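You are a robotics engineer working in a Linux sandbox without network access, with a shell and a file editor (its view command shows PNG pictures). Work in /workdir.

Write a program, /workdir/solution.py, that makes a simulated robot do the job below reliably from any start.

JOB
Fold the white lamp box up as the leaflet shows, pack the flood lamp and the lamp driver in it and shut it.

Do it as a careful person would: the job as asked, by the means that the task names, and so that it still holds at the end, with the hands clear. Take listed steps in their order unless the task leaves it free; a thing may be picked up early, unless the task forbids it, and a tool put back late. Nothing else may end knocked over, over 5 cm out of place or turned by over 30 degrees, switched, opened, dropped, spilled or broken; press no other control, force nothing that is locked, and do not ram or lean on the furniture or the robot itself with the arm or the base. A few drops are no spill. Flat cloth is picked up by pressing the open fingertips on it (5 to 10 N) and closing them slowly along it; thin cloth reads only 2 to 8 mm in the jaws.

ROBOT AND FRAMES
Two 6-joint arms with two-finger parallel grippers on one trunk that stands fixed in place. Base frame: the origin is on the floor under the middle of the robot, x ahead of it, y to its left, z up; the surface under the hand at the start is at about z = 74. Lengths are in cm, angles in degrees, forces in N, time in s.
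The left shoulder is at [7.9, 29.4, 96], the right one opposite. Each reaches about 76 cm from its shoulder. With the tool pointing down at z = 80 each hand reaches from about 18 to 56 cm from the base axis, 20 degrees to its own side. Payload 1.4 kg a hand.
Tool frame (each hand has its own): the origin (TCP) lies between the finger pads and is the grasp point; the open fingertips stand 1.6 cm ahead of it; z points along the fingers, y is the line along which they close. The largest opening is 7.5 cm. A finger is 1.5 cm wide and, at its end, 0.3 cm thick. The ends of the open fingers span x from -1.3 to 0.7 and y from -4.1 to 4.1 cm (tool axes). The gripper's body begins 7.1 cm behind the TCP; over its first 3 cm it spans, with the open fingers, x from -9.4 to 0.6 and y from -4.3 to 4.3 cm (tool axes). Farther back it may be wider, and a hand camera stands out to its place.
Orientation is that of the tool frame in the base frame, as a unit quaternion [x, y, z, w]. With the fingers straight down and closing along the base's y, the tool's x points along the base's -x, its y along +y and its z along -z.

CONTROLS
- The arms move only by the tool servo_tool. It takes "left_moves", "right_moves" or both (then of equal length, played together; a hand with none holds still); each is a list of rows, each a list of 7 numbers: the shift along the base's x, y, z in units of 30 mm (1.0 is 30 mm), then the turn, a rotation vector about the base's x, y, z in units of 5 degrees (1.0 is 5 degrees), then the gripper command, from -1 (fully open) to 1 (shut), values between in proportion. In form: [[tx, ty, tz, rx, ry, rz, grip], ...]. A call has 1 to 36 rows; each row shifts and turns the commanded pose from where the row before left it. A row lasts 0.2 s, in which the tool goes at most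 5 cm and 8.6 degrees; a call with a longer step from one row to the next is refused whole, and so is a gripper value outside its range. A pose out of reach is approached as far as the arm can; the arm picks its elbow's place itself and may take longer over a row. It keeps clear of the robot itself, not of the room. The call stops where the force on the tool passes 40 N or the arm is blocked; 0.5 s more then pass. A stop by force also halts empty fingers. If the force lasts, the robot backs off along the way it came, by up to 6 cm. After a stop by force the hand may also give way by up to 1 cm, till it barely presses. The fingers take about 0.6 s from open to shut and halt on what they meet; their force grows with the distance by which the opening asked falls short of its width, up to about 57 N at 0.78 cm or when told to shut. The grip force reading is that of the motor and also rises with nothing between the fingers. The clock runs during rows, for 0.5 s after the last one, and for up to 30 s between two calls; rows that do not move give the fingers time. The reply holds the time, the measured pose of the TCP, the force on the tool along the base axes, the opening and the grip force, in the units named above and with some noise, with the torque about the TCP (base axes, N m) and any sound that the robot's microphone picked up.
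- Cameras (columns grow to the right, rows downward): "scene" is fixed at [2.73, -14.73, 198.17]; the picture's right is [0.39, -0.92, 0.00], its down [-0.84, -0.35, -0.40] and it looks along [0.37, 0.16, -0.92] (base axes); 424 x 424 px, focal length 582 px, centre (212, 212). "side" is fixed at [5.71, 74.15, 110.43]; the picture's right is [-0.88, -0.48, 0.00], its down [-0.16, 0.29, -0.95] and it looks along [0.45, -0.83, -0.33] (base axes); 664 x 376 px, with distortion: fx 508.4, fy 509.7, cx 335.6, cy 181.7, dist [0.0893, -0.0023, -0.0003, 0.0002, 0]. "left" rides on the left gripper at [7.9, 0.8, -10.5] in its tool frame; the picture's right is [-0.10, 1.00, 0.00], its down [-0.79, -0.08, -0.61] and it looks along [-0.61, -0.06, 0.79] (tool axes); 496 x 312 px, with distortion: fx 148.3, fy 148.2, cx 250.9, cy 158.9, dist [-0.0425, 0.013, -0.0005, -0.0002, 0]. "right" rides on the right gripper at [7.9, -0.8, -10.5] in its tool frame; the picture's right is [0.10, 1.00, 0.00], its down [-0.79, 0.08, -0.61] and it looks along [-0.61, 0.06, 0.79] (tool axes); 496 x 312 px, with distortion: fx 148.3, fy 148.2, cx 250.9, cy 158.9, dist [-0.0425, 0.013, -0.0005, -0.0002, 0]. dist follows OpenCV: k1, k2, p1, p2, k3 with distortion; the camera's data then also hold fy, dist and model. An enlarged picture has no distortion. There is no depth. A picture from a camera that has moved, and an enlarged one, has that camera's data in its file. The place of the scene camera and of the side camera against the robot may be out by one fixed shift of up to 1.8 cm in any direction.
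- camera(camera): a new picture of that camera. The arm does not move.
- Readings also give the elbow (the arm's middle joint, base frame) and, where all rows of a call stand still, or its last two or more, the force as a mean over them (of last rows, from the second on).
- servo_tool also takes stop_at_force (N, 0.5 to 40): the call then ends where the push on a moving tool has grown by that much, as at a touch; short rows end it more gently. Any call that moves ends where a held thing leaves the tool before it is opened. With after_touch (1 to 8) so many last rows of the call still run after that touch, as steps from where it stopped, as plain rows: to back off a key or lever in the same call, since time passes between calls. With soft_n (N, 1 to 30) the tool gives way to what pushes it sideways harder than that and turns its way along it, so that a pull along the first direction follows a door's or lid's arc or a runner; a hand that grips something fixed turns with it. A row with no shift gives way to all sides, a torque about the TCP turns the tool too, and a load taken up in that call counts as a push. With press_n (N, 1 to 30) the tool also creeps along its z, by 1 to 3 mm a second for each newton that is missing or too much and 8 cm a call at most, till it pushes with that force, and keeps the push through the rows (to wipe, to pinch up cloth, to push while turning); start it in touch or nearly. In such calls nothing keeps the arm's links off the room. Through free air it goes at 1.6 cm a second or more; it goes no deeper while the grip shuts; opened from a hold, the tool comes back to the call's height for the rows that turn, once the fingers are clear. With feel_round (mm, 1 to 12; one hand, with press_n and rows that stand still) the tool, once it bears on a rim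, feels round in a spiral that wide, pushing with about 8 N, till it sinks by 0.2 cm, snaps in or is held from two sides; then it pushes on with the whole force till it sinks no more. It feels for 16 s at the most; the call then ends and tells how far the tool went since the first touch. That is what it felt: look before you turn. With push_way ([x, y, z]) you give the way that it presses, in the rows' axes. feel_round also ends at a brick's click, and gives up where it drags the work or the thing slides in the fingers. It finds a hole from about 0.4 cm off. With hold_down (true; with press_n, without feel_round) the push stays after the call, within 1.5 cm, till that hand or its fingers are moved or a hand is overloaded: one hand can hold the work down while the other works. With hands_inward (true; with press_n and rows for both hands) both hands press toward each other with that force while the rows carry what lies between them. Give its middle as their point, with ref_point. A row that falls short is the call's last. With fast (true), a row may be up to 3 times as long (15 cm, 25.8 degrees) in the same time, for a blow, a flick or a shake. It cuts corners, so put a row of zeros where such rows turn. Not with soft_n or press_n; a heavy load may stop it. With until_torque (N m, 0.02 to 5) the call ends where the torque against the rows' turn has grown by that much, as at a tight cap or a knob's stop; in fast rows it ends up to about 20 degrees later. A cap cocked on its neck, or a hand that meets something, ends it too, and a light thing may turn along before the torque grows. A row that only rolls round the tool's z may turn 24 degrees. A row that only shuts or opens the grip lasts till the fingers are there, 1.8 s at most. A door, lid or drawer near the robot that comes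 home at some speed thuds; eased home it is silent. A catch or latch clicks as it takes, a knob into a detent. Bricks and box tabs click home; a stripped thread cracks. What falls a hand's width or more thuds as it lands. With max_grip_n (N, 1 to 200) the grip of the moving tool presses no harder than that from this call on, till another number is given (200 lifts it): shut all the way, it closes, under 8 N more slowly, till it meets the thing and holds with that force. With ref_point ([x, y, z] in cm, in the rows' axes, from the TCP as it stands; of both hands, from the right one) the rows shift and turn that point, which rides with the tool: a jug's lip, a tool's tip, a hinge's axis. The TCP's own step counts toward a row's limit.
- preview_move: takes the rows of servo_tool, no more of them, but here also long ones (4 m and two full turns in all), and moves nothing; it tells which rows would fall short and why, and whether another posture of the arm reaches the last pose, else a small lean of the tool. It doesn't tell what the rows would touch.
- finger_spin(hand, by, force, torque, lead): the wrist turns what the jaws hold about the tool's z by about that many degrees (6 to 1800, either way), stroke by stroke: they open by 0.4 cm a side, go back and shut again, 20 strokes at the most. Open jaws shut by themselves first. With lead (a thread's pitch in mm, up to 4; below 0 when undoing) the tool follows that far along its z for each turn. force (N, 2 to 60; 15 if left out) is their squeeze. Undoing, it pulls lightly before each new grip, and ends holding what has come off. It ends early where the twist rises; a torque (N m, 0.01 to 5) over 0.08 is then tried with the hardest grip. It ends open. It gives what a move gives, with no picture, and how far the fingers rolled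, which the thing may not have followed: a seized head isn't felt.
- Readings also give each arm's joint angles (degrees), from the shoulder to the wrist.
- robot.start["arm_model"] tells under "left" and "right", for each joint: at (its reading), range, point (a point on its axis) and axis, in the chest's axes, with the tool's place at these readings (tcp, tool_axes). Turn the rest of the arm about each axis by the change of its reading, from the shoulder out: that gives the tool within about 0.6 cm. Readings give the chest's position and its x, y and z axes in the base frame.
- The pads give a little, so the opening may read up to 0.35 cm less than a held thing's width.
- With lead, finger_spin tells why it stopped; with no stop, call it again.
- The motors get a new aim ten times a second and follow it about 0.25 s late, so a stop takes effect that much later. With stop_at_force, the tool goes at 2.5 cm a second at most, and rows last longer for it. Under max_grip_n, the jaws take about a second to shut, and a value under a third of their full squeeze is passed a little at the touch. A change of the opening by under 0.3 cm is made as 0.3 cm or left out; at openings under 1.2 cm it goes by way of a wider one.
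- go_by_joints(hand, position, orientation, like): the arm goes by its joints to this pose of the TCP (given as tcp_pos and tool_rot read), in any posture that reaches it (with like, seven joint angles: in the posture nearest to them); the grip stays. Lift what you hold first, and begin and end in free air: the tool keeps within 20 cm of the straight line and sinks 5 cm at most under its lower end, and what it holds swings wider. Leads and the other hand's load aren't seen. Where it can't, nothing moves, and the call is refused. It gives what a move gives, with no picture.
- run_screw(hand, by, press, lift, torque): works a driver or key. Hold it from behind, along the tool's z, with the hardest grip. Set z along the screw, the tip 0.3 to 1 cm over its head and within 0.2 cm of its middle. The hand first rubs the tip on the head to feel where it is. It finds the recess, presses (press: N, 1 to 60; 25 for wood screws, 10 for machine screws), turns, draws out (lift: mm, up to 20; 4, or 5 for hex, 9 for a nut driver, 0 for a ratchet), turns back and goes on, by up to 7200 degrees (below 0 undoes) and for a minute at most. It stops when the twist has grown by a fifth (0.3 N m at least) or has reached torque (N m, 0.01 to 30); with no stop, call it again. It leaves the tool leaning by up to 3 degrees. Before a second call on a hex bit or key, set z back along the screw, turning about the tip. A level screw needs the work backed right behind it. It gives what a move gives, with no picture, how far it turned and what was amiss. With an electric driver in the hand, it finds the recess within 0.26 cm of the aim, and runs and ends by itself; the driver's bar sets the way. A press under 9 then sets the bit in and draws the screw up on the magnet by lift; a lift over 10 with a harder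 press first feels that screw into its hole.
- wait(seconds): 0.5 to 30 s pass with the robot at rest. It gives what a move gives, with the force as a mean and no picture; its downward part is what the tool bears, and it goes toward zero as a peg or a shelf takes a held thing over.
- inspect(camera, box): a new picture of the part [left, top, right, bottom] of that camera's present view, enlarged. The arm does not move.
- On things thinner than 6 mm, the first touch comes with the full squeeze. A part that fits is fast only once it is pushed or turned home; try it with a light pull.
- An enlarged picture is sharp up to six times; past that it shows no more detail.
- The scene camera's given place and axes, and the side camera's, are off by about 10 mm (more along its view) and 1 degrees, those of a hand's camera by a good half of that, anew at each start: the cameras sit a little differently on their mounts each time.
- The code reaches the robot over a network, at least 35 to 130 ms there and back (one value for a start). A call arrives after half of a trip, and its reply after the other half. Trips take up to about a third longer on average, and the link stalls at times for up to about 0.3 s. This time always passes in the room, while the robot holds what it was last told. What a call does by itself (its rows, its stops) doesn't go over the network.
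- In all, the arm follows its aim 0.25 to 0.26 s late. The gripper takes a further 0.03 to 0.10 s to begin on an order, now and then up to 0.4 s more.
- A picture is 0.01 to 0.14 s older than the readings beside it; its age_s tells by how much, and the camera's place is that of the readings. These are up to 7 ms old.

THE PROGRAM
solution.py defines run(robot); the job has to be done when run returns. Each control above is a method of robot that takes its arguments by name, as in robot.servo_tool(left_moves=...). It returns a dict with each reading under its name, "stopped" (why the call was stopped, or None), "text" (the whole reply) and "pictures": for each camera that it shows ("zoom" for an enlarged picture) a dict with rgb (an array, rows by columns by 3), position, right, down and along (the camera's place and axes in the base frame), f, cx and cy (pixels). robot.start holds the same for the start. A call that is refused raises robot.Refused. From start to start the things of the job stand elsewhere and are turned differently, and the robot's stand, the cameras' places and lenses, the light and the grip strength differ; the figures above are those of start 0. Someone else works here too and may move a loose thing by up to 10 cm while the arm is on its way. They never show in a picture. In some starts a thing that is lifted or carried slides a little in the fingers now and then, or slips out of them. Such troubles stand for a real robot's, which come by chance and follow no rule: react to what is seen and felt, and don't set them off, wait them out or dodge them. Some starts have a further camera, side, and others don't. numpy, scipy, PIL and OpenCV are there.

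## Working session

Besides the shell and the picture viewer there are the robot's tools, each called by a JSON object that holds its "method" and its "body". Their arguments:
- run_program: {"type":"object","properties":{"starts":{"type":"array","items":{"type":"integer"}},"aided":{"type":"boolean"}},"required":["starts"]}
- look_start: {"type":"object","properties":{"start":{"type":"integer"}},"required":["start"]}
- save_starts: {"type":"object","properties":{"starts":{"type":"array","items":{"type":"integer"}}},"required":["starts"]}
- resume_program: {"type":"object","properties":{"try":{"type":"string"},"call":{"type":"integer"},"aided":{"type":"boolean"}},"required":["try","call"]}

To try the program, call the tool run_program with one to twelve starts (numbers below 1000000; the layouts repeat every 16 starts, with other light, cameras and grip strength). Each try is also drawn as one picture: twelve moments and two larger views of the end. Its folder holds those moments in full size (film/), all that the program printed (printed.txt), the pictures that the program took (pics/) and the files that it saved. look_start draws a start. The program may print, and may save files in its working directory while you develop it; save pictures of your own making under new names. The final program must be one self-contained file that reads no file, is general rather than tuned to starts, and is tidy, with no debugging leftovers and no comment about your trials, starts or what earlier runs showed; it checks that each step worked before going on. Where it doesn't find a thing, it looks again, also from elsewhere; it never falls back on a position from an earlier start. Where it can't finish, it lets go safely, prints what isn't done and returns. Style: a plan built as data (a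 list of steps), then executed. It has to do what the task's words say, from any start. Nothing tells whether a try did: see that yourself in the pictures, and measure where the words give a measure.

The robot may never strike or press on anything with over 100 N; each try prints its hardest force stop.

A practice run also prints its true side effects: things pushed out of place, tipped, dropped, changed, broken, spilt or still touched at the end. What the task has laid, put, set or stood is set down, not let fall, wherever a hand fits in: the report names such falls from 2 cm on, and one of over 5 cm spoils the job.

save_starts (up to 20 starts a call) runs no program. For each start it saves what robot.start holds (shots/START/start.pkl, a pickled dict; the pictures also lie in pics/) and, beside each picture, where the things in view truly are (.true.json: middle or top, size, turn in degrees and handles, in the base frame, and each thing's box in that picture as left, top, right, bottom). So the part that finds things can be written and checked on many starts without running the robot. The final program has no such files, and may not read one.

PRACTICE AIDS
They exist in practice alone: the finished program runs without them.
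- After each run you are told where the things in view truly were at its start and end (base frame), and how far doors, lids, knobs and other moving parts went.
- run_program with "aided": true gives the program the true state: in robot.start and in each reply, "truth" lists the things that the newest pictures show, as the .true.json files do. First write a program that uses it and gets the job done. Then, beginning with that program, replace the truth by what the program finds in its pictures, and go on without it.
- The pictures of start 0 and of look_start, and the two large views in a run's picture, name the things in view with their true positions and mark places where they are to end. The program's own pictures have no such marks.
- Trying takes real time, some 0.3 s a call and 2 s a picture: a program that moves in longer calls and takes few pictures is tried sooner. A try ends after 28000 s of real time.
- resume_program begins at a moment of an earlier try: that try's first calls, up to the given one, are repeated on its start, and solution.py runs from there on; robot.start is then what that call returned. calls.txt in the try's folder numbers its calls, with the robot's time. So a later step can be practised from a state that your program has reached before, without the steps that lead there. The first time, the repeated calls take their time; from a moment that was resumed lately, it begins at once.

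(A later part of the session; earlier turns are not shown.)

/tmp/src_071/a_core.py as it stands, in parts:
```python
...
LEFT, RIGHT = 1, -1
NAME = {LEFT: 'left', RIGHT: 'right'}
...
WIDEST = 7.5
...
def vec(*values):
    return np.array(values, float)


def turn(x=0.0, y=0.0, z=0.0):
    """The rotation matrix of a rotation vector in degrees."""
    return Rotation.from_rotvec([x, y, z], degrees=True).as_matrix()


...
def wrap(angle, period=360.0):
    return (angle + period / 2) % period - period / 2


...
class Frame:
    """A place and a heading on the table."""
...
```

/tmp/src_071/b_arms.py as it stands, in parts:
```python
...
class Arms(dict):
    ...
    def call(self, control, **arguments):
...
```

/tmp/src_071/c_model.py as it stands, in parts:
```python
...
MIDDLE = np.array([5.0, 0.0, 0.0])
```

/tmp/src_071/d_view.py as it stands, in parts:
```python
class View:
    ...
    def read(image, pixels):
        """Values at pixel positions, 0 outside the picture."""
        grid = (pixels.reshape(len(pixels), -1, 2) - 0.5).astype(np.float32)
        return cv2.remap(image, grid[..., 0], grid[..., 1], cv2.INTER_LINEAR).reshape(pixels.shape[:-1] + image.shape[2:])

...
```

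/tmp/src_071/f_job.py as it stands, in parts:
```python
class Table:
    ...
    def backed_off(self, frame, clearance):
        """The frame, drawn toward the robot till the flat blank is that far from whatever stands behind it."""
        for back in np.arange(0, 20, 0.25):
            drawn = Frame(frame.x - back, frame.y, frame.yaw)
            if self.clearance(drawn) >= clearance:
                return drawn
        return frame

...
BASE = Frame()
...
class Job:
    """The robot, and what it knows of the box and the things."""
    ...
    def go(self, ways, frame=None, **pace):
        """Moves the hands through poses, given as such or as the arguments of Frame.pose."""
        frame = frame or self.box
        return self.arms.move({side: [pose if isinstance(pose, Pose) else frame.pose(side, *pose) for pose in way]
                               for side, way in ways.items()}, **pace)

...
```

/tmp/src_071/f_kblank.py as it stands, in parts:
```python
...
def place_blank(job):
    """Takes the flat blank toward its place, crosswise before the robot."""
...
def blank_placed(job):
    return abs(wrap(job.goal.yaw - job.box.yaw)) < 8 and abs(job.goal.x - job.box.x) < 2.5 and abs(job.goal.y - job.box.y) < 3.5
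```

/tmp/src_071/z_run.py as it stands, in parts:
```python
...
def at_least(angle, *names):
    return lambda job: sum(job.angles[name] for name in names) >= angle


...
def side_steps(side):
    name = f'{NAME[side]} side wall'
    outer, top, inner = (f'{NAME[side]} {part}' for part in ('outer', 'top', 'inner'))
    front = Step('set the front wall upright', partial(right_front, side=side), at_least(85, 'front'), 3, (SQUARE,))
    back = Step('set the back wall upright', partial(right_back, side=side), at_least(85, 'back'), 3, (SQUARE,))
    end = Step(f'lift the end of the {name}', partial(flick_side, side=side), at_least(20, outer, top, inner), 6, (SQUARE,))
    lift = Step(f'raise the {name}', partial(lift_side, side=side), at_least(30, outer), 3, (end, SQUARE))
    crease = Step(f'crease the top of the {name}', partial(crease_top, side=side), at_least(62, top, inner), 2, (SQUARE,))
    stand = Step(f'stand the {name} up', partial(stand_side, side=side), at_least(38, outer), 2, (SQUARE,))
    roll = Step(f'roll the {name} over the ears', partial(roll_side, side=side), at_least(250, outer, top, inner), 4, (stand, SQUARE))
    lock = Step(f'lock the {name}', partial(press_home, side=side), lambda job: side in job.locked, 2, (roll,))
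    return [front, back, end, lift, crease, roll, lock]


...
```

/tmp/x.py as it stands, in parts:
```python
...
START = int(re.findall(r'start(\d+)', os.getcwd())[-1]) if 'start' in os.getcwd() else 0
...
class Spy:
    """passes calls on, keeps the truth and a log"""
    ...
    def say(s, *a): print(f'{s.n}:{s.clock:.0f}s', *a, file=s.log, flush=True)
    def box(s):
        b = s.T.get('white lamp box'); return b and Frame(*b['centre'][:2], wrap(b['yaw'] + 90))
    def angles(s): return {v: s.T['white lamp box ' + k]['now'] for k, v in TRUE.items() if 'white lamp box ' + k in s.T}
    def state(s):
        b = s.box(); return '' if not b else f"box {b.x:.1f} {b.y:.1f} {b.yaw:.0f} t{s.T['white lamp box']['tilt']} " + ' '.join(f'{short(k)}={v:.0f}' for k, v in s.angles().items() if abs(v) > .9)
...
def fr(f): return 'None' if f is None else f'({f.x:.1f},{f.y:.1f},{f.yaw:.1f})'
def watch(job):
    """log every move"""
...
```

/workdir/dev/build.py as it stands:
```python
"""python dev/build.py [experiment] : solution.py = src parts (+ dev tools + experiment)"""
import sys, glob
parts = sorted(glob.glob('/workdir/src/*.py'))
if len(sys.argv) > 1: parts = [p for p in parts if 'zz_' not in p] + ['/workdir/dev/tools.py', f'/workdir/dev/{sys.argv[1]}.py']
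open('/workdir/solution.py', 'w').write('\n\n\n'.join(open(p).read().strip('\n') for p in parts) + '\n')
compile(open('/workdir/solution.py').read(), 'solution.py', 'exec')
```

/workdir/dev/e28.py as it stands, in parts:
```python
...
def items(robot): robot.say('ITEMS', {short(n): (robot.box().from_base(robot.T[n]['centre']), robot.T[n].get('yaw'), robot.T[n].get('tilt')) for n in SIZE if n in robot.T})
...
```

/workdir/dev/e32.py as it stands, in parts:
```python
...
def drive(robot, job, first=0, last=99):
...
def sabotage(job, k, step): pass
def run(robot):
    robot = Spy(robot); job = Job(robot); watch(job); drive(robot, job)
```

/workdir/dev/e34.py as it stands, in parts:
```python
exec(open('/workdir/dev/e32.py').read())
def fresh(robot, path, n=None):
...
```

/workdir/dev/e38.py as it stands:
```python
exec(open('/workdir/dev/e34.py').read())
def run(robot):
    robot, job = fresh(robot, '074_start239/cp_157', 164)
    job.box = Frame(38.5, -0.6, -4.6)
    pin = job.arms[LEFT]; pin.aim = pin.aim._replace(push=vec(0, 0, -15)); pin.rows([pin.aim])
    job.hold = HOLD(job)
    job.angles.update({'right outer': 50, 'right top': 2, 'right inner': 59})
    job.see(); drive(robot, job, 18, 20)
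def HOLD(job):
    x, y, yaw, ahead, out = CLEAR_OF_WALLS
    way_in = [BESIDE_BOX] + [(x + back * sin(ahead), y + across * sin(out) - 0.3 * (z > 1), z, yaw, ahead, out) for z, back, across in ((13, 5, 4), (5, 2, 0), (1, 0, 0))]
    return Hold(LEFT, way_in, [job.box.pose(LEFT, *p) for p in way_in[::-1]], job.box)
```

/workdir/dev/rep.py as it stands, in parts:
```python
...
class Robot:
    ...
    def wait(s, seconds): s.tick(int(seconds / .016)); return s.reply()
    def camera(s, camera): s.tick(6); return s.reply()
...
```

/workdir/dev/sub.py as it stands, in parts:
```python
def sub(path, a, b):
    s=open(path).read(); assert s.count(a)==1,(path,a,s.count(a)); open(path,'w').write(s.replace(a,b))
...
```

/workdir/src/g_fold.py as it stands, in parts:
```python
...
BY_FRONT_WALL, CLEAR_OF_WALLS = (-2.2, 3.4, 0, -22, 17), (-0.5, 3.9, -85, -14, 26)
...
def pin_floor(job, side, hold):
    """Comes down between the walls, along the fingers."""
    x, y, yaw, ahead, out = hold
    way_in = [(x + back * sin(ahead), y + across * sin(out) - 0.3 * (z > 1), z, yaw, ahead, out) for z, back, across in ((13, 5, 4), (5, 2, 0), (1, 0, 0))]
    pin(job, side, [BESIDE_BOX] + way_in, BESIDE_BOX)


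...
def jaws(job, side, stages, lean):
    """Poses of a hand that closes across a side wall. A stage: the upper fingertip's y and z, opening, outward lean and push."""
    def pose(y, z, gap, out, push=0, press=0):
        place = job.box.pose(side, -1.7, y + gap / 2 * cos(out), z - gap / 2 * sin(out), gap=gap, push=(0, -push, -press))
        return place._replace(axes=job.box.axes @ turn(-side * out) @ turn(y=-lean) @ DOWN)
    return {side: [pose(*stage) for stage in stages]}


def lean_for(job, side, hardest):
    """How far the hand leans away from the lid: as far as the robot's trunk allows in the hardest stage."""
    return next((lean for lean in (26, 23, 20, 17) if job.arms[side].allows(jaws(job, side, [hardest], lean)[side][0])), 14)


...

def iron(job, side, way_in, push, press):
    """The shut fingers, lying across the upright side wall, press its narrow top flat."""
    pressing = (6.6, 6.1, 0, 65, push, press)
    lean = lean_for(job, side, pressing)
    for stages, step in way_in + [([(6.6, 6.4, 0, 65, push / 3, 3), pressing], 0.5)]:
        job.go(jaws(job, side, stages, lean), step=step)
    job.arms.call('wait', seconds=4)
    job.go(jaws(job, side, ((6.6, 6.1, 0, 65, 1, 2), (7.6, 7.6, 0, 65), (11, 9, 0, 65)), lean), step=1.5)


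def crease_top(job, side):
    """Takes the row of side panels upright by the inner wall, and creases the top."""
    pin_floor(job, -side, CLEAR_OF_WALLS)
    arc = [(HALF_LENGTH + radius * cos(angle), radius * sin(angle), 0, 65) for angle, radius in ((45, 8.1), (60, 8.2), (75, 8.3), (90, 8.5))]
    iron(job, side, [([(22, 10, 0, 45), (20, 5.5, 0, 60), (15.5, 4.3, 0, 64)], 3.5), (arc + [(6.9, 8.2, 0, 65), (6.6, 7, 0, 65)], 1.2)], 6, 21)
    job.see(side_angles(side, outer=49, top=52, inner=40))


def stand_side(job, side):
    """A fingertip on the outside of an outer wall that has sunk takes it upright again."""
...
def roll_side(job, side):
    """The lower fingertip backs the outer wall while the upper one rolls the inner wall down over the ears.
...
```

{"method": "resume_program", "body": {"try": "072_start239", "call": 161, "aided": true}}

```text
start 239: the program ran to its end; ended at 364 s after 23 calls; force stops 0; side effects: sales box is still touched; sales box right roll is still touched; picture: runs/078_start239/film.png
truly, at the start (base frame, cm): white lamp box middle [36.9, -1.8, 74.1], turned -116.0 degrees; flood lamp middle [42.6, 28.4, 75.2], turned -130.0 degrees; white lamp box inside top [37.3, -1.9, 74.2], turned -116.0 degrees; lamp driver middle [55.9, -32.1, 74.9], turned -120.0 degrees; white lamp box front wall middle [29.6, 1.9, 74.1], turned to 0.0 degrees (shut 90.0, open 0.0); white lamp box left front ear middle [34.5, 11.3, 74.1], turned to -0.0 degrees (shut 90.0, open 0.0); white lamp box right front ear middle [25.0, -7.7, 74.1], turned to -0.0 degrees (shut 90.0, open 0.0); white lamp box left outer wall middle [42.2, 8.7, 74.1], turned to -0.0 degrees (shut 90.0, open 0.0); white lamp box left wall top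 middle [43.6, 11.7, 74.1], turned to -0.0 degrees (shut 90.0, open 0.0); white lamp box right outer wall middle [31.7, -12.2, 74.1], turned to -0.0 degrees (shut 90.0, open 0.0); white lamp box left inner wall middle [45.1, 14.6, 74.1], turned to -0.0 degrees (shut 90.0, open 0.0); white lamp box back wall middle [44.3, -5.4, 74.1], turned to -0.0 degrees (shut 90.0, open 0.0); white lamp box right wall top middle [30.2, -15.2, 74.1], turned to -0.0 degrees (shut 90.0, open 0.0); white lamp box left back ear middle [48.8, 4.1, 74.1], turned to 0.0 degrees (shut 90.0, open 0.0); white lamp box right inner wall middle [28.8, -18.1, 74.1], turned to -0.0 degrees (shut 90.0, open 0.0); white lamp box right back ear middle [39.4, -14.8, 74.1], turned to 0.0 degrees (shut 90.0, open 0.0)
truly, at the end (base frame, cm): white lamp box middle [37.9, -0.8, 74.1], turned -95.0 degrees; flood lamp middle [40.3, 32.9, 75.2], turned -89.0 degrees; white lamp box inside top [38.3, -0.9, 74.2], turned -95.0 degrees; lamp driver middle [55.9, -32.1, 74.9], turned -120.0 degrees; white lamp box right wall top middle [37.3, -9.1, 80.3], turned to 97.2 degrees (shut 90.0, open 0.0); white lamp box right front ear middle [34.4, -8.6, 77.0], turned to 97.5 degrees (shut 90.0, open 0.0); white lamp box right inner wall middle [37.4, -6.9, 77.9], turned to 41.2 degrees (shut 90.0, open 0.0); white lamp box left front ear middle [35.7, 7.8, 77.0], turned to 87.7 degrees (shut 90.0, open 0.0); white lamp box right outer wall middle [37.2, -9.3, 77.2], turned to 90.7 degrees (shut 90.0, open 0.0); white lamp box left back ear middle [41.7, 7.0, 77.2], turned to 97.3 degrees (shut 90.0, open 0.0); white lamp box front wall middle [32.8, -0.4, 77.2], turned to 89.9 degrees (shut 90.0, open 0.0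); white lamp box right back ear middle [40.4, -9.2, 77.2], turned to 93.9 degrees (shut 90.0, open 0.0); white lamp box left outer wall middle [38.8, 10.8, 74.1], turned to 0.6 degrees (shut 90.0, open 0.0); white lamp box back wall middle [43.3, -1.2, 77.2], turned to 85.3 degrees (shut 90.0, open 0.0); white lamp box right lid wing middle [43.2, -11.3, 85.3], turned to -0.3 degrees (shut 90.0, open 0.0); white lamp box left wall top middle [39.1, 14.2, 74.2], turned to 0.1 degrees (shut 90.0, open 0.0)
truly, parts that move: white lamp box front wall turns from 90 (shut) to 0 (open) degrees: 0 at the start, 0 to 90 on the way, 89.9 at the end; white lamp box left front ear turns from 90 (shut) to 0 (open) degrees: -0 at the start, -0 to 87.7 on the way, 87.7 at the end; white lamp box right front ear turns from 90 (shut) to 0 (open) degrees: -0 at the start, -0 to 98.7 on the way, 97.5 at the end; white lamp box left outer wall turns from 90 (shut) to 0 (open) degrees: -0 at the start, -0 to 0.6 on the way, 0.6 at the end; white lamp box left wall top turns from 90 (shut) to 0 (open) degrees: -0 at the start, -0 to 0.1 on the way, 0.1 at the end; white lamp box right outer wall turns from 90 (shut) to 0 (open) degrees: -0 at the start, -0 to 90.7 on the way, 90.7 at the end; white lamp box left inner wall turns from 90 (shut) to 0 (open) degrees: -0 at the start, -0 to -0 on the way, -0 at the end; white lamp box back wall turns from 90 (shut) to 0 (open) degrees: -0 at the start, -0 to 85.3 on the way, 85.3 at the end
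0 [1.5, 0.1, 19.7] [34.92, -8.35, 79.56] =89 ro=87 rt=79 ri=42
1 [0.5, -0.3, 20.5] [34.96, -8.16, 79.47] =89 ro=88 rt=92 ri=38
2 [-1.1, -0.4, 22.9] [34.94, -8.08, 79.45] =91 ro=89 rt=92 ri=40
3 [-1.5, 0.9, 22.8] [34.94, -7.98, 79.32] =94 ro=90 rt=93 ri=41
4 [-1.8, -3.1, 25.5] [34.89, -7.96, 79.13] =95 ro=91 rt=94 ri=41
5 [-2.3, -3.9, 26.9] [34.91, -7.92, 79.11] =94 ro=91 rt=96 ri=41
6 [-4.0, -7.2, 29.1] [34.95, -7.86, 79.13] =94 ro=91 rt=97 ri=41
```

```bash
cd /workdir; python - <<'E'
exec(open('/workdir/dev/sub.py').read())
sub('/workdir/src/g_fold.py','''    """Takes the row of side panels upright by the inner wall, and creases the top."""
    pin_floor(job, -side, CLEAR_OF_WALLS)
''','''    """Takes the row of side panels upright by the inner wall, and creases the top.

    Where only the inner wall has bent, the wall is rolled first, so that the top leans and can be pressed over.
    """
    if job.angles[f'{NAME[side]} top'] + job.angles[f'{NAME[side]} inner'] > 48:
        roll_side(job, side)
    pin_floor(job, -side, CLEAR_OF_WALLS)
''')
sub('/workdir/src/g_fold.py','(6.6, 7, 0, 65)], 1.2)], 6, 21)','(6.6, 7, 0, 65)], 1.2)], 6, 27)')
sub('/workdir/src/z_run.py','at_least(62, top, inner)','at_least(72, top, inner)')
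E
sed -i 's/drive(robot, job, 18, 20)/drive(robot, job, 17, 20)/' dev/e38.py; python dev/build.py e38
```

```text
(no output)
```

{"method": "resume_program", "body": {"try": "072_start239", "call": 164, "aided": true}}

```text
start 239: the program ran to its end; ended at 540 s after 90 calls; force stops 0; side effects: none; picture: runs/079_start239/film.png
truly, at the start (base frame, cm): white lamp box middle [36.9, -1.8, 74.1], turned -116.0 degrees; flood lamp middle [42.6, 28.4, 75.2], turned -130.0 degrees; white lamp box inside top [37.3, -1.9, 74.2], turned -116.0 degrees; lamp driver middle [55.9, -32.1, 74.9], turned -120.0 degrees; white lamp box front wall middle [29.6, 1.9, 74.1], turned to 0.0 degrees (shut 90.0, open 0.0); white lamp box left front ear middle [34.5, 11.3, 74.1], turned to -0.0 degrees (shut 90.0, open 0.0); white lamp box right front ear middle [25.0, -7.7, 74.1], turned to -0.0 degrees (shut 90.0, open 0.0); white lamp box left outer wall middle [42.2, 8.7, 74.1], turned to -0.0 degrees (shut 90.0, open 0.0); white lamp box left wall top middle [43.6, 11.7, 74.1], turned to -0.0 degrees (shut 90.0, open 0.0); white lamp box right outer wall middle [31.7, -12.2, 74.1], turned to -0.0 degrees (shut 90.0, open 0.0); white lamp box left inner wall middle [45.1, 14.6, 74.1], turned to -0.0 degrees (shut 90.0, open 0.0); white lamp box back wall middle [44.3, -5.4, 74.1], turned to -0.0 degrees (shut 90.0, open 0.0); white lamp box right wall top middle [30.2, -15.2, 74.1], turned to -0.0 degrees (shut 90.0, open 0.0); white lamp box left back ear middle [48.8, 4.1, 74.1], turned to 0.0 degrees (shut 90.0, open 0.0); white lamp box right inner wall middle [28.8, -18.1, 74.1], turned to -0.0 degrees (shut 90.0, open 0.0); white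 lamp box right back ear middle [39.4, -14.8, 74.1], turned to 0.0 degrees (shut 90.0, open 0.0)
truly, at the end (base frame, cm): white lamp box middle [37.9, -0.8, 74.1], turned -95.0 degrees; flood lamp middle [40.3, 32.9, 75.2], turned -89.0 degrees; white lamp box inside top [38.3, -0.8, 74.2], turned -95.0 degrees; lamp driver middle [55.9, -32.1, 74.9], turned -120.0 degrees; white lamp box right wall top middle [36.9, -13.2, 79.2], turned to 32.5 degrees (shut 90.0, open 0.0); white lamp box right inner wall middle [37.1, -10.5, 80.7], turned to 72.2 degrees (shut 90.0, open 0.0); white lamp box right lid wing middle [43.8, -11.4, 85.2], turned to -0.3 degrees (shut 90.0, open 0.0); white lamp box left inner wall middle [39.4, 17.4, 74.2], turned to -0.1 degrees (shut 90.0, open 0.0); white lamp box right outer wall middle [37.0, -11.3, 76.5], turned to 51.6 degrees (shut 90.0, open 0.0); white lamp box right front ear middle [34.4, -8.9, 77.0], turned to 89.5 degrees (shut 90.0, open 0.0); white lamp box left wall top middle [39.2, 14.2, 74.1], turned to 0.1 degrees (shut 90.0, open 0.0); white lamp box left lid wing middle [45.5, 8.7, 85.2], turned to 0.3 degrees (shut 90.0, open 0.0); white lamp box left front ear middle [35.7, 7.8, 77.0], turned to 87.5 degrees (shut 90.0, open 0.0); white lamp box right back ear middle [40.5, -9.7, 77.3], turned to 83.2 degrees (shut 90.0, open 0.0); white lamp box left outer wall middle [38.9, 10.9, 74.1], turned to 0.4 degrees (shut 90.0, open 0.0); white lamp box left back ear middle [41.9, 6.9, 77.3], turned to 97.2 degrees (shut 90.0, open 0.0)
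truly, parts that move: white lamp box front wall turns from 90 (shut) to 0 (open) degrees: 0 at the start, 0 to 90.1 on the way, 89.9 at the end; white lamp box left front ear turns from 90 (shut) to 0 (open) degrees: -0 at the start, -0 to 87.7 on the way, 87.5 at the end; white lamp box right front ear turns from 90 (shut) to 0 (open) degrees: -0 at the start, -0 to 100.2 on the way, 89.5 at the end; white lamp box left outer wall turns from 90 (shut) to 0 (open) degrees: -0 at the start, -0 to 0.6 on the way, 0.4 at the end; white lamp box left wall top turns from 90 (shut) to 0 (open) degrees: -0 at the start, -0 to 0.1 on the way, 0.1 at the end; white lamp box right outer wall turns from 90 (shut) to 0 (open) degrees: -0 at the start, -0 to 90.4 on the way, 51.6 at the end; white lamp box left inner wall turns from 90 (shut) to 0 (open) degrees: -0 at the start, -0.1 to -0 on the way, -0.1 at the end; white lamp box back wall turns from 90 (shut) to 0 (open) degrees: -0 at the start, -0 to 83.7 on the way, 81.8 at the end
```

```bash
cd /workdir; cut -c1-200 runs/079_start239/log.txt | sed 's/front=.*rbe=[0-9]* //; s/box 3[0-9.]* [-0-9.]* [-0-9]* t0//' | sed -n '13,60p'
```

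```text
177:378s   r[-2.2 -8.8  2.1]e[-0.6 -0.4 -0.9]F[ 1  1 34]  ro=90 rt=56 ri=123
179:383s   r[-1.1 -7.5  3.2]e[0.6 0.8 0.4]F[ 1  1 -1]  ro=89 rt=43 ri=109
180:386s   r[ -2.8 -21.5  14.1]e[ 0.2 -0.   0.1]F[2 1 1]  ro=89 rt=32 ri=109
182:386s SAW (38.5,-0.5,-3.8) err -0.2 -0.1 0.3 ro-37 ri-42 0.001/0.81
182:386s SEE  ro=89 rt=32 ri=109
183:392s   r[ -1.9 -15.3   4.1]e[-0.2  0.2 -0.2]F[0 0 1]  ro=52 rt=32 ri=72
184:395s   r[-1.4 -6.5  7. ]e[ 0.3  0.1 -0. ]F[0 0 0]  ro=49 rt=33 ri=80
185:398s   r[-1.5 -5.9  5.5]e[ 0.2  0.7 -0.6]F[ 2  3 23]  ro=57 rt=24 ri=92
187:405s   r[ -1.8 -10.9   9. ]e[-0.1  0.1 -0. ]F[0 0 0]  ro=44 rt=32 ri=72
189:405s SAW (38.4,-0.6,-4.0) err -0.2 -0.1 0.1 0.000/0.84
189:405s SEE  ro=44 rt=32 ri=72
189:405s CP after 17  ro=44 rt=32 ri=72
189:405s DO 18 roll the right side wall over the ears
190:410s   r[ -1.5 -14.7   7.6]e[ 0.2 -0.1 -0. ]F[ 0  0 -2]  ro=44 rt=32 ri=72
191:412s   r[-1.5 -7.8  5.1]e[ 0.2 -0.2  0.1]F[-1  0  0]  ro=77 rt=31 ri=72
192:417s   r[-1.6 -7.6  2.9]e[0.1 0.3 0.1]F[-2 -1  0]  ro=90 rt=46 ri=119
193:418s   r[-1.5 -8.1  2.9]e[ 0.2  0.2 -0.1]F[ 3  2 -2]  ro=90 rt=54 ri=125
194:420s   r[-1.5 -8.1  2.9]e[ 0.2  0.2 -0.1]F[3 3 0]  ro=90 rt=54 ri=126
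195:422s   r[-1.7 -8.2  2.8]e[ 0.   0.1 -0.2]F[ 1  1 17]  ro=90 rt=54 ri=125
196:423s   r[-1.9 -8.3  2.7]e[-0.2  0.  -0.3]F[ 0  2 19]  ro=90 rt=55 ri=125
197:424s   r[-2.1 -8.5  2.6]e[-0.4 -0.1 -0.4]F[ 1  1 22]  ro=90 rt=55 ri=124
198:426s   r[-2.1 -8.5  2.2]e[-0.5 -0.1 -0.8]F[-1 -1 25]  ro=90 rt=56 ri=124
199:427s   r[-2.3 -8.7  1.9]e[-0.6 -0.3 -1.1]F[ 1  0 31]  ro=90 rt=57 ri=123
201:432s   r[-1.7 -7.9  2.8]e[0.  0.4 0. ]F[ 0  0 -1]  ro=89 rt=44 ri=115
202:435s   r[ -3.1 -21.9  13.9]e[-0.2 -0.3 -0.1]F[1 0 0]  ro=89 rt=32 ri=115
204:435s SAW (38.4,-0.6,-3.8) err -0.2 -0.1 0.2 lfe-5 ro-37 ri-48 0.001/0.81
204:435s SEE  ro=89 rt=32 ri=115
204:435s DO 18 roll the right side wall over the ears
205:442s   r[ -1.7 -14.6   7.7]e[0.  0.  0.1]F[0 0 2]  ro=52 rt=32 ri=72
206:444s   r[-1.6 -7.6  4.9]e[ 0.1 -0.  -0.1]F[ 0 -1  1]  ro=79 rt=32 ri=72
207:448s   r[-1.7 -7.6  2.9]e[0.1 0.3 0.1]F[-1  0 -1]  ro=90 rt=46 ri=120
208:450s   r[-1.6 -8.1  2.9]e[ 0.1  0.3 -0.1]F[2 2 1]  ro=90 rt=52 ri=125
209:451s   r[-1.6 -8.1  2.9]e[ 0.1  0.2 -0.1]F[2 3 0]  ro=90 rt=54 ri=126
210:454s   r[-1.8 -8.2  2.8]e[-0.1  0.2 -0.2]F[ 1  1 13]  ro=90 rt=54 ri=125
211:455s   r[-1.9 -8.3  2.7]e[-0.2  0.1 -0.3]F[ 0  1 17]  ro=90 rt=55 ri=125
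212:457s   r[-2.2 -8.5  2.6]e[-0.5 -0.1 -0.4]F[ 0  1 22]  ro=90 rt=56 ri=124
213:458s   r[-2.2 -8.5  2.2]e[-0.6 -0.2 -0.8]F[-1  1 25]  ro=90 rt=56 ri=123
214:460s   r[-2.4 -8.7  1.9]e[-0.8 -0.3 -1.1]F[ 2  1 31]  ro=90 rt=57 ri=123
216:464s   r[-1.5 -7.9  3. ]e[0.2 0.4 0.2]F[-1  1 -1]  ro=89 rt=45 ri=115
217:467s   r[ -3.1 -21.9  13.9]e[-0.1 -0.4 -0.1]F[1 1 0]  ro=89 rt=32 ri=115
219:467s SAW (38.4,-0.6,-3.8) err -0.2 -0.1 0.2 lfe-5 ro-37 ri-47 0.000/0.80
219:467s SEE  ro=89 rt=32 ri=115
219:467s DO 18 roll the right side wall over the ears
220:474s   r[ -1.9 -14.6   7.7]e[-0.2 -0.   0.1]F[-1  1  0]  ro=52 rt=32 ri=72
221:476s   r[-1.6 -7.6  5.3]e[0.1 0.  0.3]F[-1 -1  1]  ro=81 rt=32 ri=72
222:480s   r[-1.7 -7.6  2.9]e[0.1 0.3 0.1]F[-1  0  0]  ro=90 rt=47 ri=120
223:482s   r[-1.7 -8.2  3.1]e[0.1 0.2 0.1]F[ 1  2 -2]  ro=90 rt=52 ri=126
224:483s   r[-1.7 -8.2  3.1]e[0.  0.2 0.1]F[1 2 0]  ro=90 rt=53 ri=126
```

```bash
cd /workdir; cp /tmp/src_071/g_fold.py src/g_fold.py; python - <<'E'
exec(open('/workdir/dev/sub.py').read())
p='/workdir/src/g_fold.py'
sub(p,'''def iron(job, side, way_in, push, press):
    """The shut fingers, lying across the upright side wall, press its narrow top flat."""
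    pressing = (6.6, 6.1, 0, 65, push, press)
    lean = lean_for(job, side, pressing)
    for stages, step in way_in + [([(6.6, 6.4, 0, 65, push / 3, 3), pressing], 0.5)]:
        job.go(jaws(job, side, stages, lean), step=step)
    job.arms.call('wait', seconds=4)
    job.go(jaws(job, side, ((6.6, 6.1, 0, 65, 1, 2), (7.6, 7.6, 0, 65), (11, 9, 0, 65)), lean), step=1.5)
''','''def iron(job, side, way_in, push, press, y=6.6):
    """The shut fingers, lying across the upright side wall, press its narrow top flat."""
    pressing = (y, 6.1, 0, 65, push, press)
    lean = lean_for(job, side, pressing)
    for stages, step in way_in + [([(y, 6.4, 0, 65, push / 3, 3), pressing], 0.5)]:
        job.go(jaws(job, side, stages, lean), step=step)
    job.arms.call('wait', seconds=4)
    job.go(jaws(job, side, ((y, 6.1, 0, 65, 1, 2), (y + 1, 7.6, 0, 65), (11, 9, 0, 65)), lean), step=1.5)
''')
sub(p,'''    """Takes the row of side panels upright by the inner wall, and creases the top."""
    pin_floor(job, -side, CLEAR_OF_WALLS)
''','''    """Takes the row of side panels upright by the inner wall, and creases the top.

    Where only the inner wall has bent, the fingers reach farther in and press harder.
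    """
    pin_floor(job, -side, CLEAR_OF_WALLS)
    bent = job.angles[f'{NAME[side]} top'] + job.angles[f'{NAME[side]} inner'] > 48
    y, push, press = (5, 9, 33) if bent else (6.6, 6, 27)
''')
sub(p,'''    iron(job, side, [([(22, 10, 0, 45), (20, 5.5, 0, 60), (15.5, 4.3, 0, 64)], 3.5), (arc + [(6.9, 8.2, 0, 65), (6.6, 7, 0, 65)], 1.2)], 6, 21)
''','''    way_in = [([(22, 10, 0, 45), (20, 5.5, 0, 60), (15.5, 4.3, 0, 64)], 3.5), (arc + [(6.9, 8.2, 0, 65), (y, 7, 0, 65)], 1.2)]
    iron(job, side, way_in, push, press, y)
''')
E
sed -i 's/drive(robot, job, 17, 20)/drive(robot, job, 17, 18)/' dev/e38.py; python dev/build.py e38
```

```text
(no output)
```

{"method": "resume_program", "body": {"try": "072_start239", "call": 164, "aided": true}}

```text
start 239: the program ran to its end; ended at 375 s after 11 calls; force stops 0; side effects: sales box is still touched; picture: runs/080_start239/film.png
truly, at the start (base frame, cm): white lamp box middle [36.9, -1.8, 74.1], turned -116.0 degrees; flood lamp middle [42.6, 28.4, 75.2], turned -130.0 degrees; white lamp box inside top [37.3, -1.9, 74.2], turned -116.0 degrees; lamp driver middle [55.9, -32.1, 74.9], turned -120.0 degrees; white lamp box front wall middle [29.6, 1.9, 74.1], turned to 0.0 degrees (shut 90.0, open 0.0); white lamp box left front ear middle [34.5, 11.3, 74.1], turned to -0.0 degrees (shut 90.0, open 0.0); white lamp box right front ear middle [25.0, -7.7, 74.1], turned to -0.0 degrees (shut 90.0, open 0.0); white lamp box left outer wall middle [42.2, 8.7, 74.1], turned to -0.0 degrees (shut 90.0, open 0.0); white lamp box left wall top middle [43.6, 11.7, 74.1], turned to -0.0 degrees (shut 90.0, open 0.0); white lamp box right outer wall middle [31.7, -12.2, 74.1], turned to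 -0.0 degrees (shut 90.0, open 0.0); white lamp box left inner wall middle [45.1, 14.6, 74.1], turned to -0.0 degrees (shut 90.0, open 0.0); white lamp box back wall middle [44.3, -5.4, 74.1], turned to -0.0 degrees (shut 90.0, open 0.0); white lamp box right wall top middle [30.2, -15.2, 74.1], turned to -0.0 degrees (shut 90.0, open 0.0); white lamp box left back ear middle [48.8, 4.1, 74.1], turned to 0.0 degrees (shut 90.0, open 0.0); white lamp box right inner wall middle [28.8, -18.1, 74.1], turned to -0.0 degrees (shut 90.0, open 0.0); white lamp box right back ear middle [39.4, -14.8, 74.1], turned to 0.0 degrees (shut 90.0, open 0.0)
truly, at the end (base frame, cm): white lamp box middle [37.9, -0.8, 74.1], turned -95.0 degrees; flood lamp middle [40.3, 32.9, 75.2], turned -89.0 degrees; white lamp box inside top [38.3, -0.9, 74.2], turned -95.0 degrees; lamp driver middle [55.9, -32.1, 74.9], turned -120.0 degrees; white lamp box left front ear middle [35.7, 7.8, 77.0], turned to 87.7 degrees (shut 90.0, open 0.0); white lamp box right inner wall middle [37.1, -10.9, 80.6], turned to 51.3 degrees (shut 90.0, open 0.0); white lamp box left back ear middle [41.8, 6.9, 77.3], turned to 97.3 degrees (shut 90.0, open 0.0); white lamp box right wall top middle [36.9, -13.5, 78.9], turned to 52.5 degrees (shut 90.0, open 0.0); white lamp box front wall middle [32.8, -0.4, 77.2], turned to 90.0 degrees (shut 90.0, open 0.0); white lamp box left outer wall middle [38.8, 10.8, 74.1], turned to 0.6 degrees (shut 90.0, open 0.0); white lamp box back wall middle [43.3, -1.3, 77.2], turned to 83.8 degrees (shut 90.0, open 0.0); white lamp box right front ear middle [34.4, -8.9, 77.0], turned to 90.8 degrees (shut 90.0, open 0.0); white lamp box right outer wall middle [37.1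, -11.5, 76.4], turned to 47.1 degrees (shut 90.0, open 0.0); white lamp box right lid wing middle [43.5, -11.4, 85.3], turned to -0.3 degrees (shut 90.0, open 0.0); white lamp box right back ear middle [40.4, -9.7, 77.3], turned to 83.2 degrees (shut 90.0, open 0.0); white lamp box left wall top middle [39.1, 14.2, 74.2], turned to 0.1 degrees (shut 90.0, open 0.0)
truly, parts that move: white lamp box front wall turns from 90 (shut) to 0 (open) degrees: 0 at the start, 0 to 90 on the way, 90 at the end; white lamp box left front ear turns from 90 (shut) to 0 (open) degrees: -0 at the start, -0 to 87.7 on the way, 87.7 at the end; white lamp box right front ear turns from 90 (shut) to 0 (open) degrees: -0 at the start, -0 to 94 on the way, 90.8 at the end; white lamp box left outer wall turns from 90 (shut) to 0 (open) degrees: -0 at the start, -0 to 0.6 on the way, 0.6 at the end; white lamp box left wall top turns from 90 (shut) to 0 (open) degrees: -0 at the start, -0 to 0.1 on the way, 0.1 at the end; white lamp box right outer wall turns from 90 (shut) to 0 (open) degrees: -0 at the start, -0 to 90.3 on the way, 47.1 at the end; white lamp box left inner wall turns from 90 (shut) to 0 (open) degrees: -0 at the start, -0 to -0 on the way, -0 at the end; white lamp box back wall turns from 90 (shut) to 0 (open) degrees: -0 at the start, -0 to 83.8 on the way, 83.8 at the end
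```

```bash
cd /workdir; cut -c1-200 runs/080_start239/log.txt | sed 's/front=.*rbe=[0-9]* //; s/box 3[0-9.]* [-0-9.]* [-0-9]* t0//' | head -22
```

```text
166:0s SAW (38.5,-0.5,-4.1) err -0.2 -0.1 -0.0 0.000/0.87
166:0s SEE  ro=56 rt=2 ri=54
166:0s DO 17 crease the top of the right side wall
168:361s   r[ -2.4 -15.5   4. ]e[-0.7  0.1 -0.3]F[ 0 -1  0]  ro=50 rt=2 ri=52
169:364s   r[-1.5 -5.   7.2]e[ 0.2 -0.   0.2]F[-1 -1  2]  ro=90 rt=6 ri=76
170:367s   TEXT right hand out of reach, approached as far as the arm can: row 11 (row 11: the arm would meet the robot's body; short by 0.4 cm and 1.0 degrees)
171:368s   TEXT right hand out of reach, approached as far as the arm can: row 1 (row 1: the arm would meet the robot's body; short by 2.3 cm and 5.0 degrees)
171:368s   r[-2.2 -4.7  4.5]e[-0.4  0.3 -1.6]F[ 1  0 28]  ro=89 rt=88 ri=53
173:375s   r[ -1.7 -11.    9. ]e[0. 0. 0.]F[ 0  1 -2]  ro=47 rt=52 ri=51
175:375s SAW (38.5,-0.6,-4.0) err -0.2 -0.1 0.0 0.000/0.86
175:375s SEE  ro=47 rt=52 ri=51
175:375s CP after 17  ro=47 rt=52 ri=51
175:375s ALL DONE  ro=47 rt=52 ri=51
```

```bash
cd /workdir; sed -i 's/y, push, press = (5, 9, 33) if bent else (6.6, 6, 27)/y, push, press = (5, 8, 30) if bent else (6.6, 6, 26)/' src/g_fold.py; grep -n "robot.start" src/*.py; cat src/f_kblank.py
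```

```text
src/b_arms.py:125:        super().__init__({side: Arm(side, robot.start) for side in NAME})
src/b_arms.py:126:        self.robot, self.reading, self.clicks = robot, robot.start, 0
src/e_eyes.py:43:        self.cameras = {side: HandCamera(arms[side], robot.start['pictures'][NAME[side]]) for side in NAME}
NOOKS = [(vec(x, side * y, 0), vec(cos(opening), side * sin(opening), 0)) for side in NAME
         for x, y, opening in ((5.65, 13.45, 45), (-5.65, 13.45, 135), (11.65, 10, 84), (21.65, 7.8, 50))] + [(vec(-10.7, 0, 0), vec(-1, 0, 0))]
STROKE_POSTURES = [(yaw, ahead, -3) for ahead in (0, -15, 15, -30) for yaw in (0, -30, 30)]


def over_blank(blank):
    x, y, _ = blank.to_base(MIDDLE)
    return Frame(np.clip(x, 30, 40), np.clip(y, -9, 9))


def survey(job):
    """Finds the flat blank, calibrates both arms on it from several postures, and maps the table."""
    views, blank = [], None
    for number, pose in enumerate(LOOKOUTS):
        if number < 2 or not blank:
            views += job.look_from(pose)
            blank = blank or job.eyes.find_blank(views[-2:])
    if not blank:
        return
    close = [view for pose in ((2, 16, 14, 0, -32, 5), (0, 13, 13, 20, -12, 35), (-1, 13, 13, -50, 0, 22))
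             for view in job.look_from(pose, over_blank(blank))]
    job.box = job.eyes.find_blank(close, blank) or blank
    for view in views:
        job.eyes.place(view)
    job.table = Table(views + close, job.box)
    note_items(job, views + close)
    side = LEFT if wrap(job.box.yaw) > 0 else RIGHT
    job.goal = job.table.backed_off(Frame(max(34, job.table.edge + 12), -4 * side, 88 * side), 2.5)


def plan_stroke(job, route):
    """Two opposite nooks in the flat blank's outline by which the hands can take it farthest along the route."""
    def reach(side, frames, half, posture):
        poses = (frame.pose(side, 0, half + 0.5, 0, *posture) for frame in frames)
        return next((k for k, (frame, pose) in enumerate(zip(frames, poses))
                     if abs(wrap(frame.yaw)) > 68 or not (job.table.has_room(pose) and job.arms[side].allows(pose))), len(frames))
    plans = []
    for (left, left_opening), (right, right_opening) in permutations(NOOKS, 2):
        half = np.linalg.norm(left - right) / 2
        line = (left - right) / (2 * half)
        if half < 11 or min(line @ left_opening, -line @ right_opening) < cos(40):
            continue
        yaw = np.degrees(np.arctan2(-line[0], line[1]))
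        frames = [frame.moved(*(left + right)[:2] / 2, yaw) for frame in route]
        postures = {side: max(STROKE_POSTURES, key=lambda posture: reach(side, frames, half, posture)) for side in NAME}
        openings = {LEFT: route[0].axes @ left_opening, RIGHT: route[0].axes @ right_opening}
        plans.append((frames[:min(reach(side, frames, half, postures[side]) for side in NAME)], half, postures, openings))
    return max(plans, key=lambda plan: (len(plan[0]), -max((abs(wrap(frame.yaw)) for frame in plan[0]), default=0)))


def stroke(job, frames, half, postures, openings):
    """Two fingertips slide on the table with the blank between them."""
    def pose(side, frame, squeeze, press, away=0.0, z=0.0):
        seated = frame.pose(side, 0, half, z, *postures[side], 0, (0, -squeeze, -press))
        return seated._replace(tip=seated.tip + away * openings[side])
    job.go({side: [pose(side, frames[0], 0, 0, 2, z) for z in (7, 1)] for side in NAME})
    job.touch_down({side: pose(side, frames[0], 0, 0, 2) for side in NAME})
    job.go({side: [pose(side, frames[0], *stage) for stage in ((0, 0, 2, 0.7), (0, 0, 2), (0, 6, 2), (5, 6, 0))] for side in NAME}, step=0.45)
    ways = {}
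    for side in NAME:
        way = [pose(side, frame, 4, 6) for frame in frames]
        pulls = np.gradient([pose.tip for pose in way], axis=0)
        pulls *= 3 / np.maximum(np.linalg.norm(pulls, axis=1, keepdims=True), 0.3)
        ways[side] = [pose._replace(push=pose.push + pull) for pose, pull in zip(way, pulls)] + [way[-1]]
    job.go(ways, step=1.0)
    now = {side: arm.pose()._replace(gap=0.0) for side, arm in job.arms.items()}
    line = (now[LEFT].tip - now[RIGHT].tip) / (2 * half)
    job.go({side: [pose._replace(tip=pose.tip + side * away * line + vec(0, 0, up)) for away, up in ((0.5, 0), (1.5, 0.8), (2, 8))]
            for side, pose in now.items()}, step=1.5)


def place_blank(job):
    """Takes the flat blank toward its place, crosswise before the robot."""
    route = job.table.route(job.box, job.goal)
    frames, *grip = plan_stroke(job, route)
    if len(frames) < 2:
        raise Trouble('the hands cannot reach the flat blank')
    stroke(job, frames, *grip)
    guess = route[len(frames) - 1]
    for pose, frame in [((1, 13, 12, 0, -8, 15), over_blank(guess))] + [(pose, BASE) for pose in LOOKOUTS]:
        blank = job.eyes.find_blank(job.look_from(pose, frame), guess)
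        if blank:
            job.box = blank
            return
    raise Trouble('the flat blank is not to be seen')


def blank_placed(job):
    return abs(wrap(job.goal.yaw - job.box.yaw)) < 8 and abs(job.goal.x - job.box.x) < 2.5 and abs(job.goal.y - job.box.y) < 3.5
```

```bash
cd /workdir; python - <<'E'
s=open('/workdir/dev/e32.py').read()
s=s[:s.index('def run(robot):')]+'''def run(robot):
    robot = Spy(robot); job = Job(robot); watch(job); drive(robot, job, 0, 4)
    rng = np.random.default_rng(START); side = np.sign(wrap(job.box.yaw))
    yaw = side * (78, 100, 112, 124, 134, 144)[START % 6]
    middle = vec(rng.uniform(34, 46), rng.uniform(-7, 7), 0)
    job.goal = job.table.backed_off(Frame(*(middle - turn(z=yaw) @ MIDDLE)[:2], yaw), 2.5)
    for _ in range(4):
        if not blank_placed(job):
            try: place_blank(job)
            except Trouble as t: robot.say('shuffle trouble', t); break
    job.go({LEFT: [(33.5, 21, 19.4, 0, 0, 0, WIDEST)], RIGHT: [(31, 12, 19.4, 0, 0, 0, WIDEST)]}, BASE)
    pictures = {n: robot.camera(camera=n)['pictures'][n] for n in ('left', 'right', 'scene')}
    robot.start = {**robot.wait(seconds=0.5), 'pictures': pictures}
    robot.say('SHUFFLED', fr(job.goal), robot.state())
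    old, job = job, Job(robot)
    for s, a in job.arms.items(): a.command, a.wanted, a.lead = old.arms[s].command, old.arms[s].wanted, old.arms[s].lead
    watch(job); drive(robot, job)
'''
open('/workdir/dev/e40.py','w').write(s)
E
python dev/build.py e40; cat /tmp/ov.sh
```

```text
for d in /workdir/runs/$1_*; do echo "== $(basename $d): $(grep -E 'FAILED|ALL DONE|CRASH' $d/log.txt | cut -c1-100)"; grep ' DO ' $d/log.txt | awk '{printf "%s ", $3}'; echo; done
```

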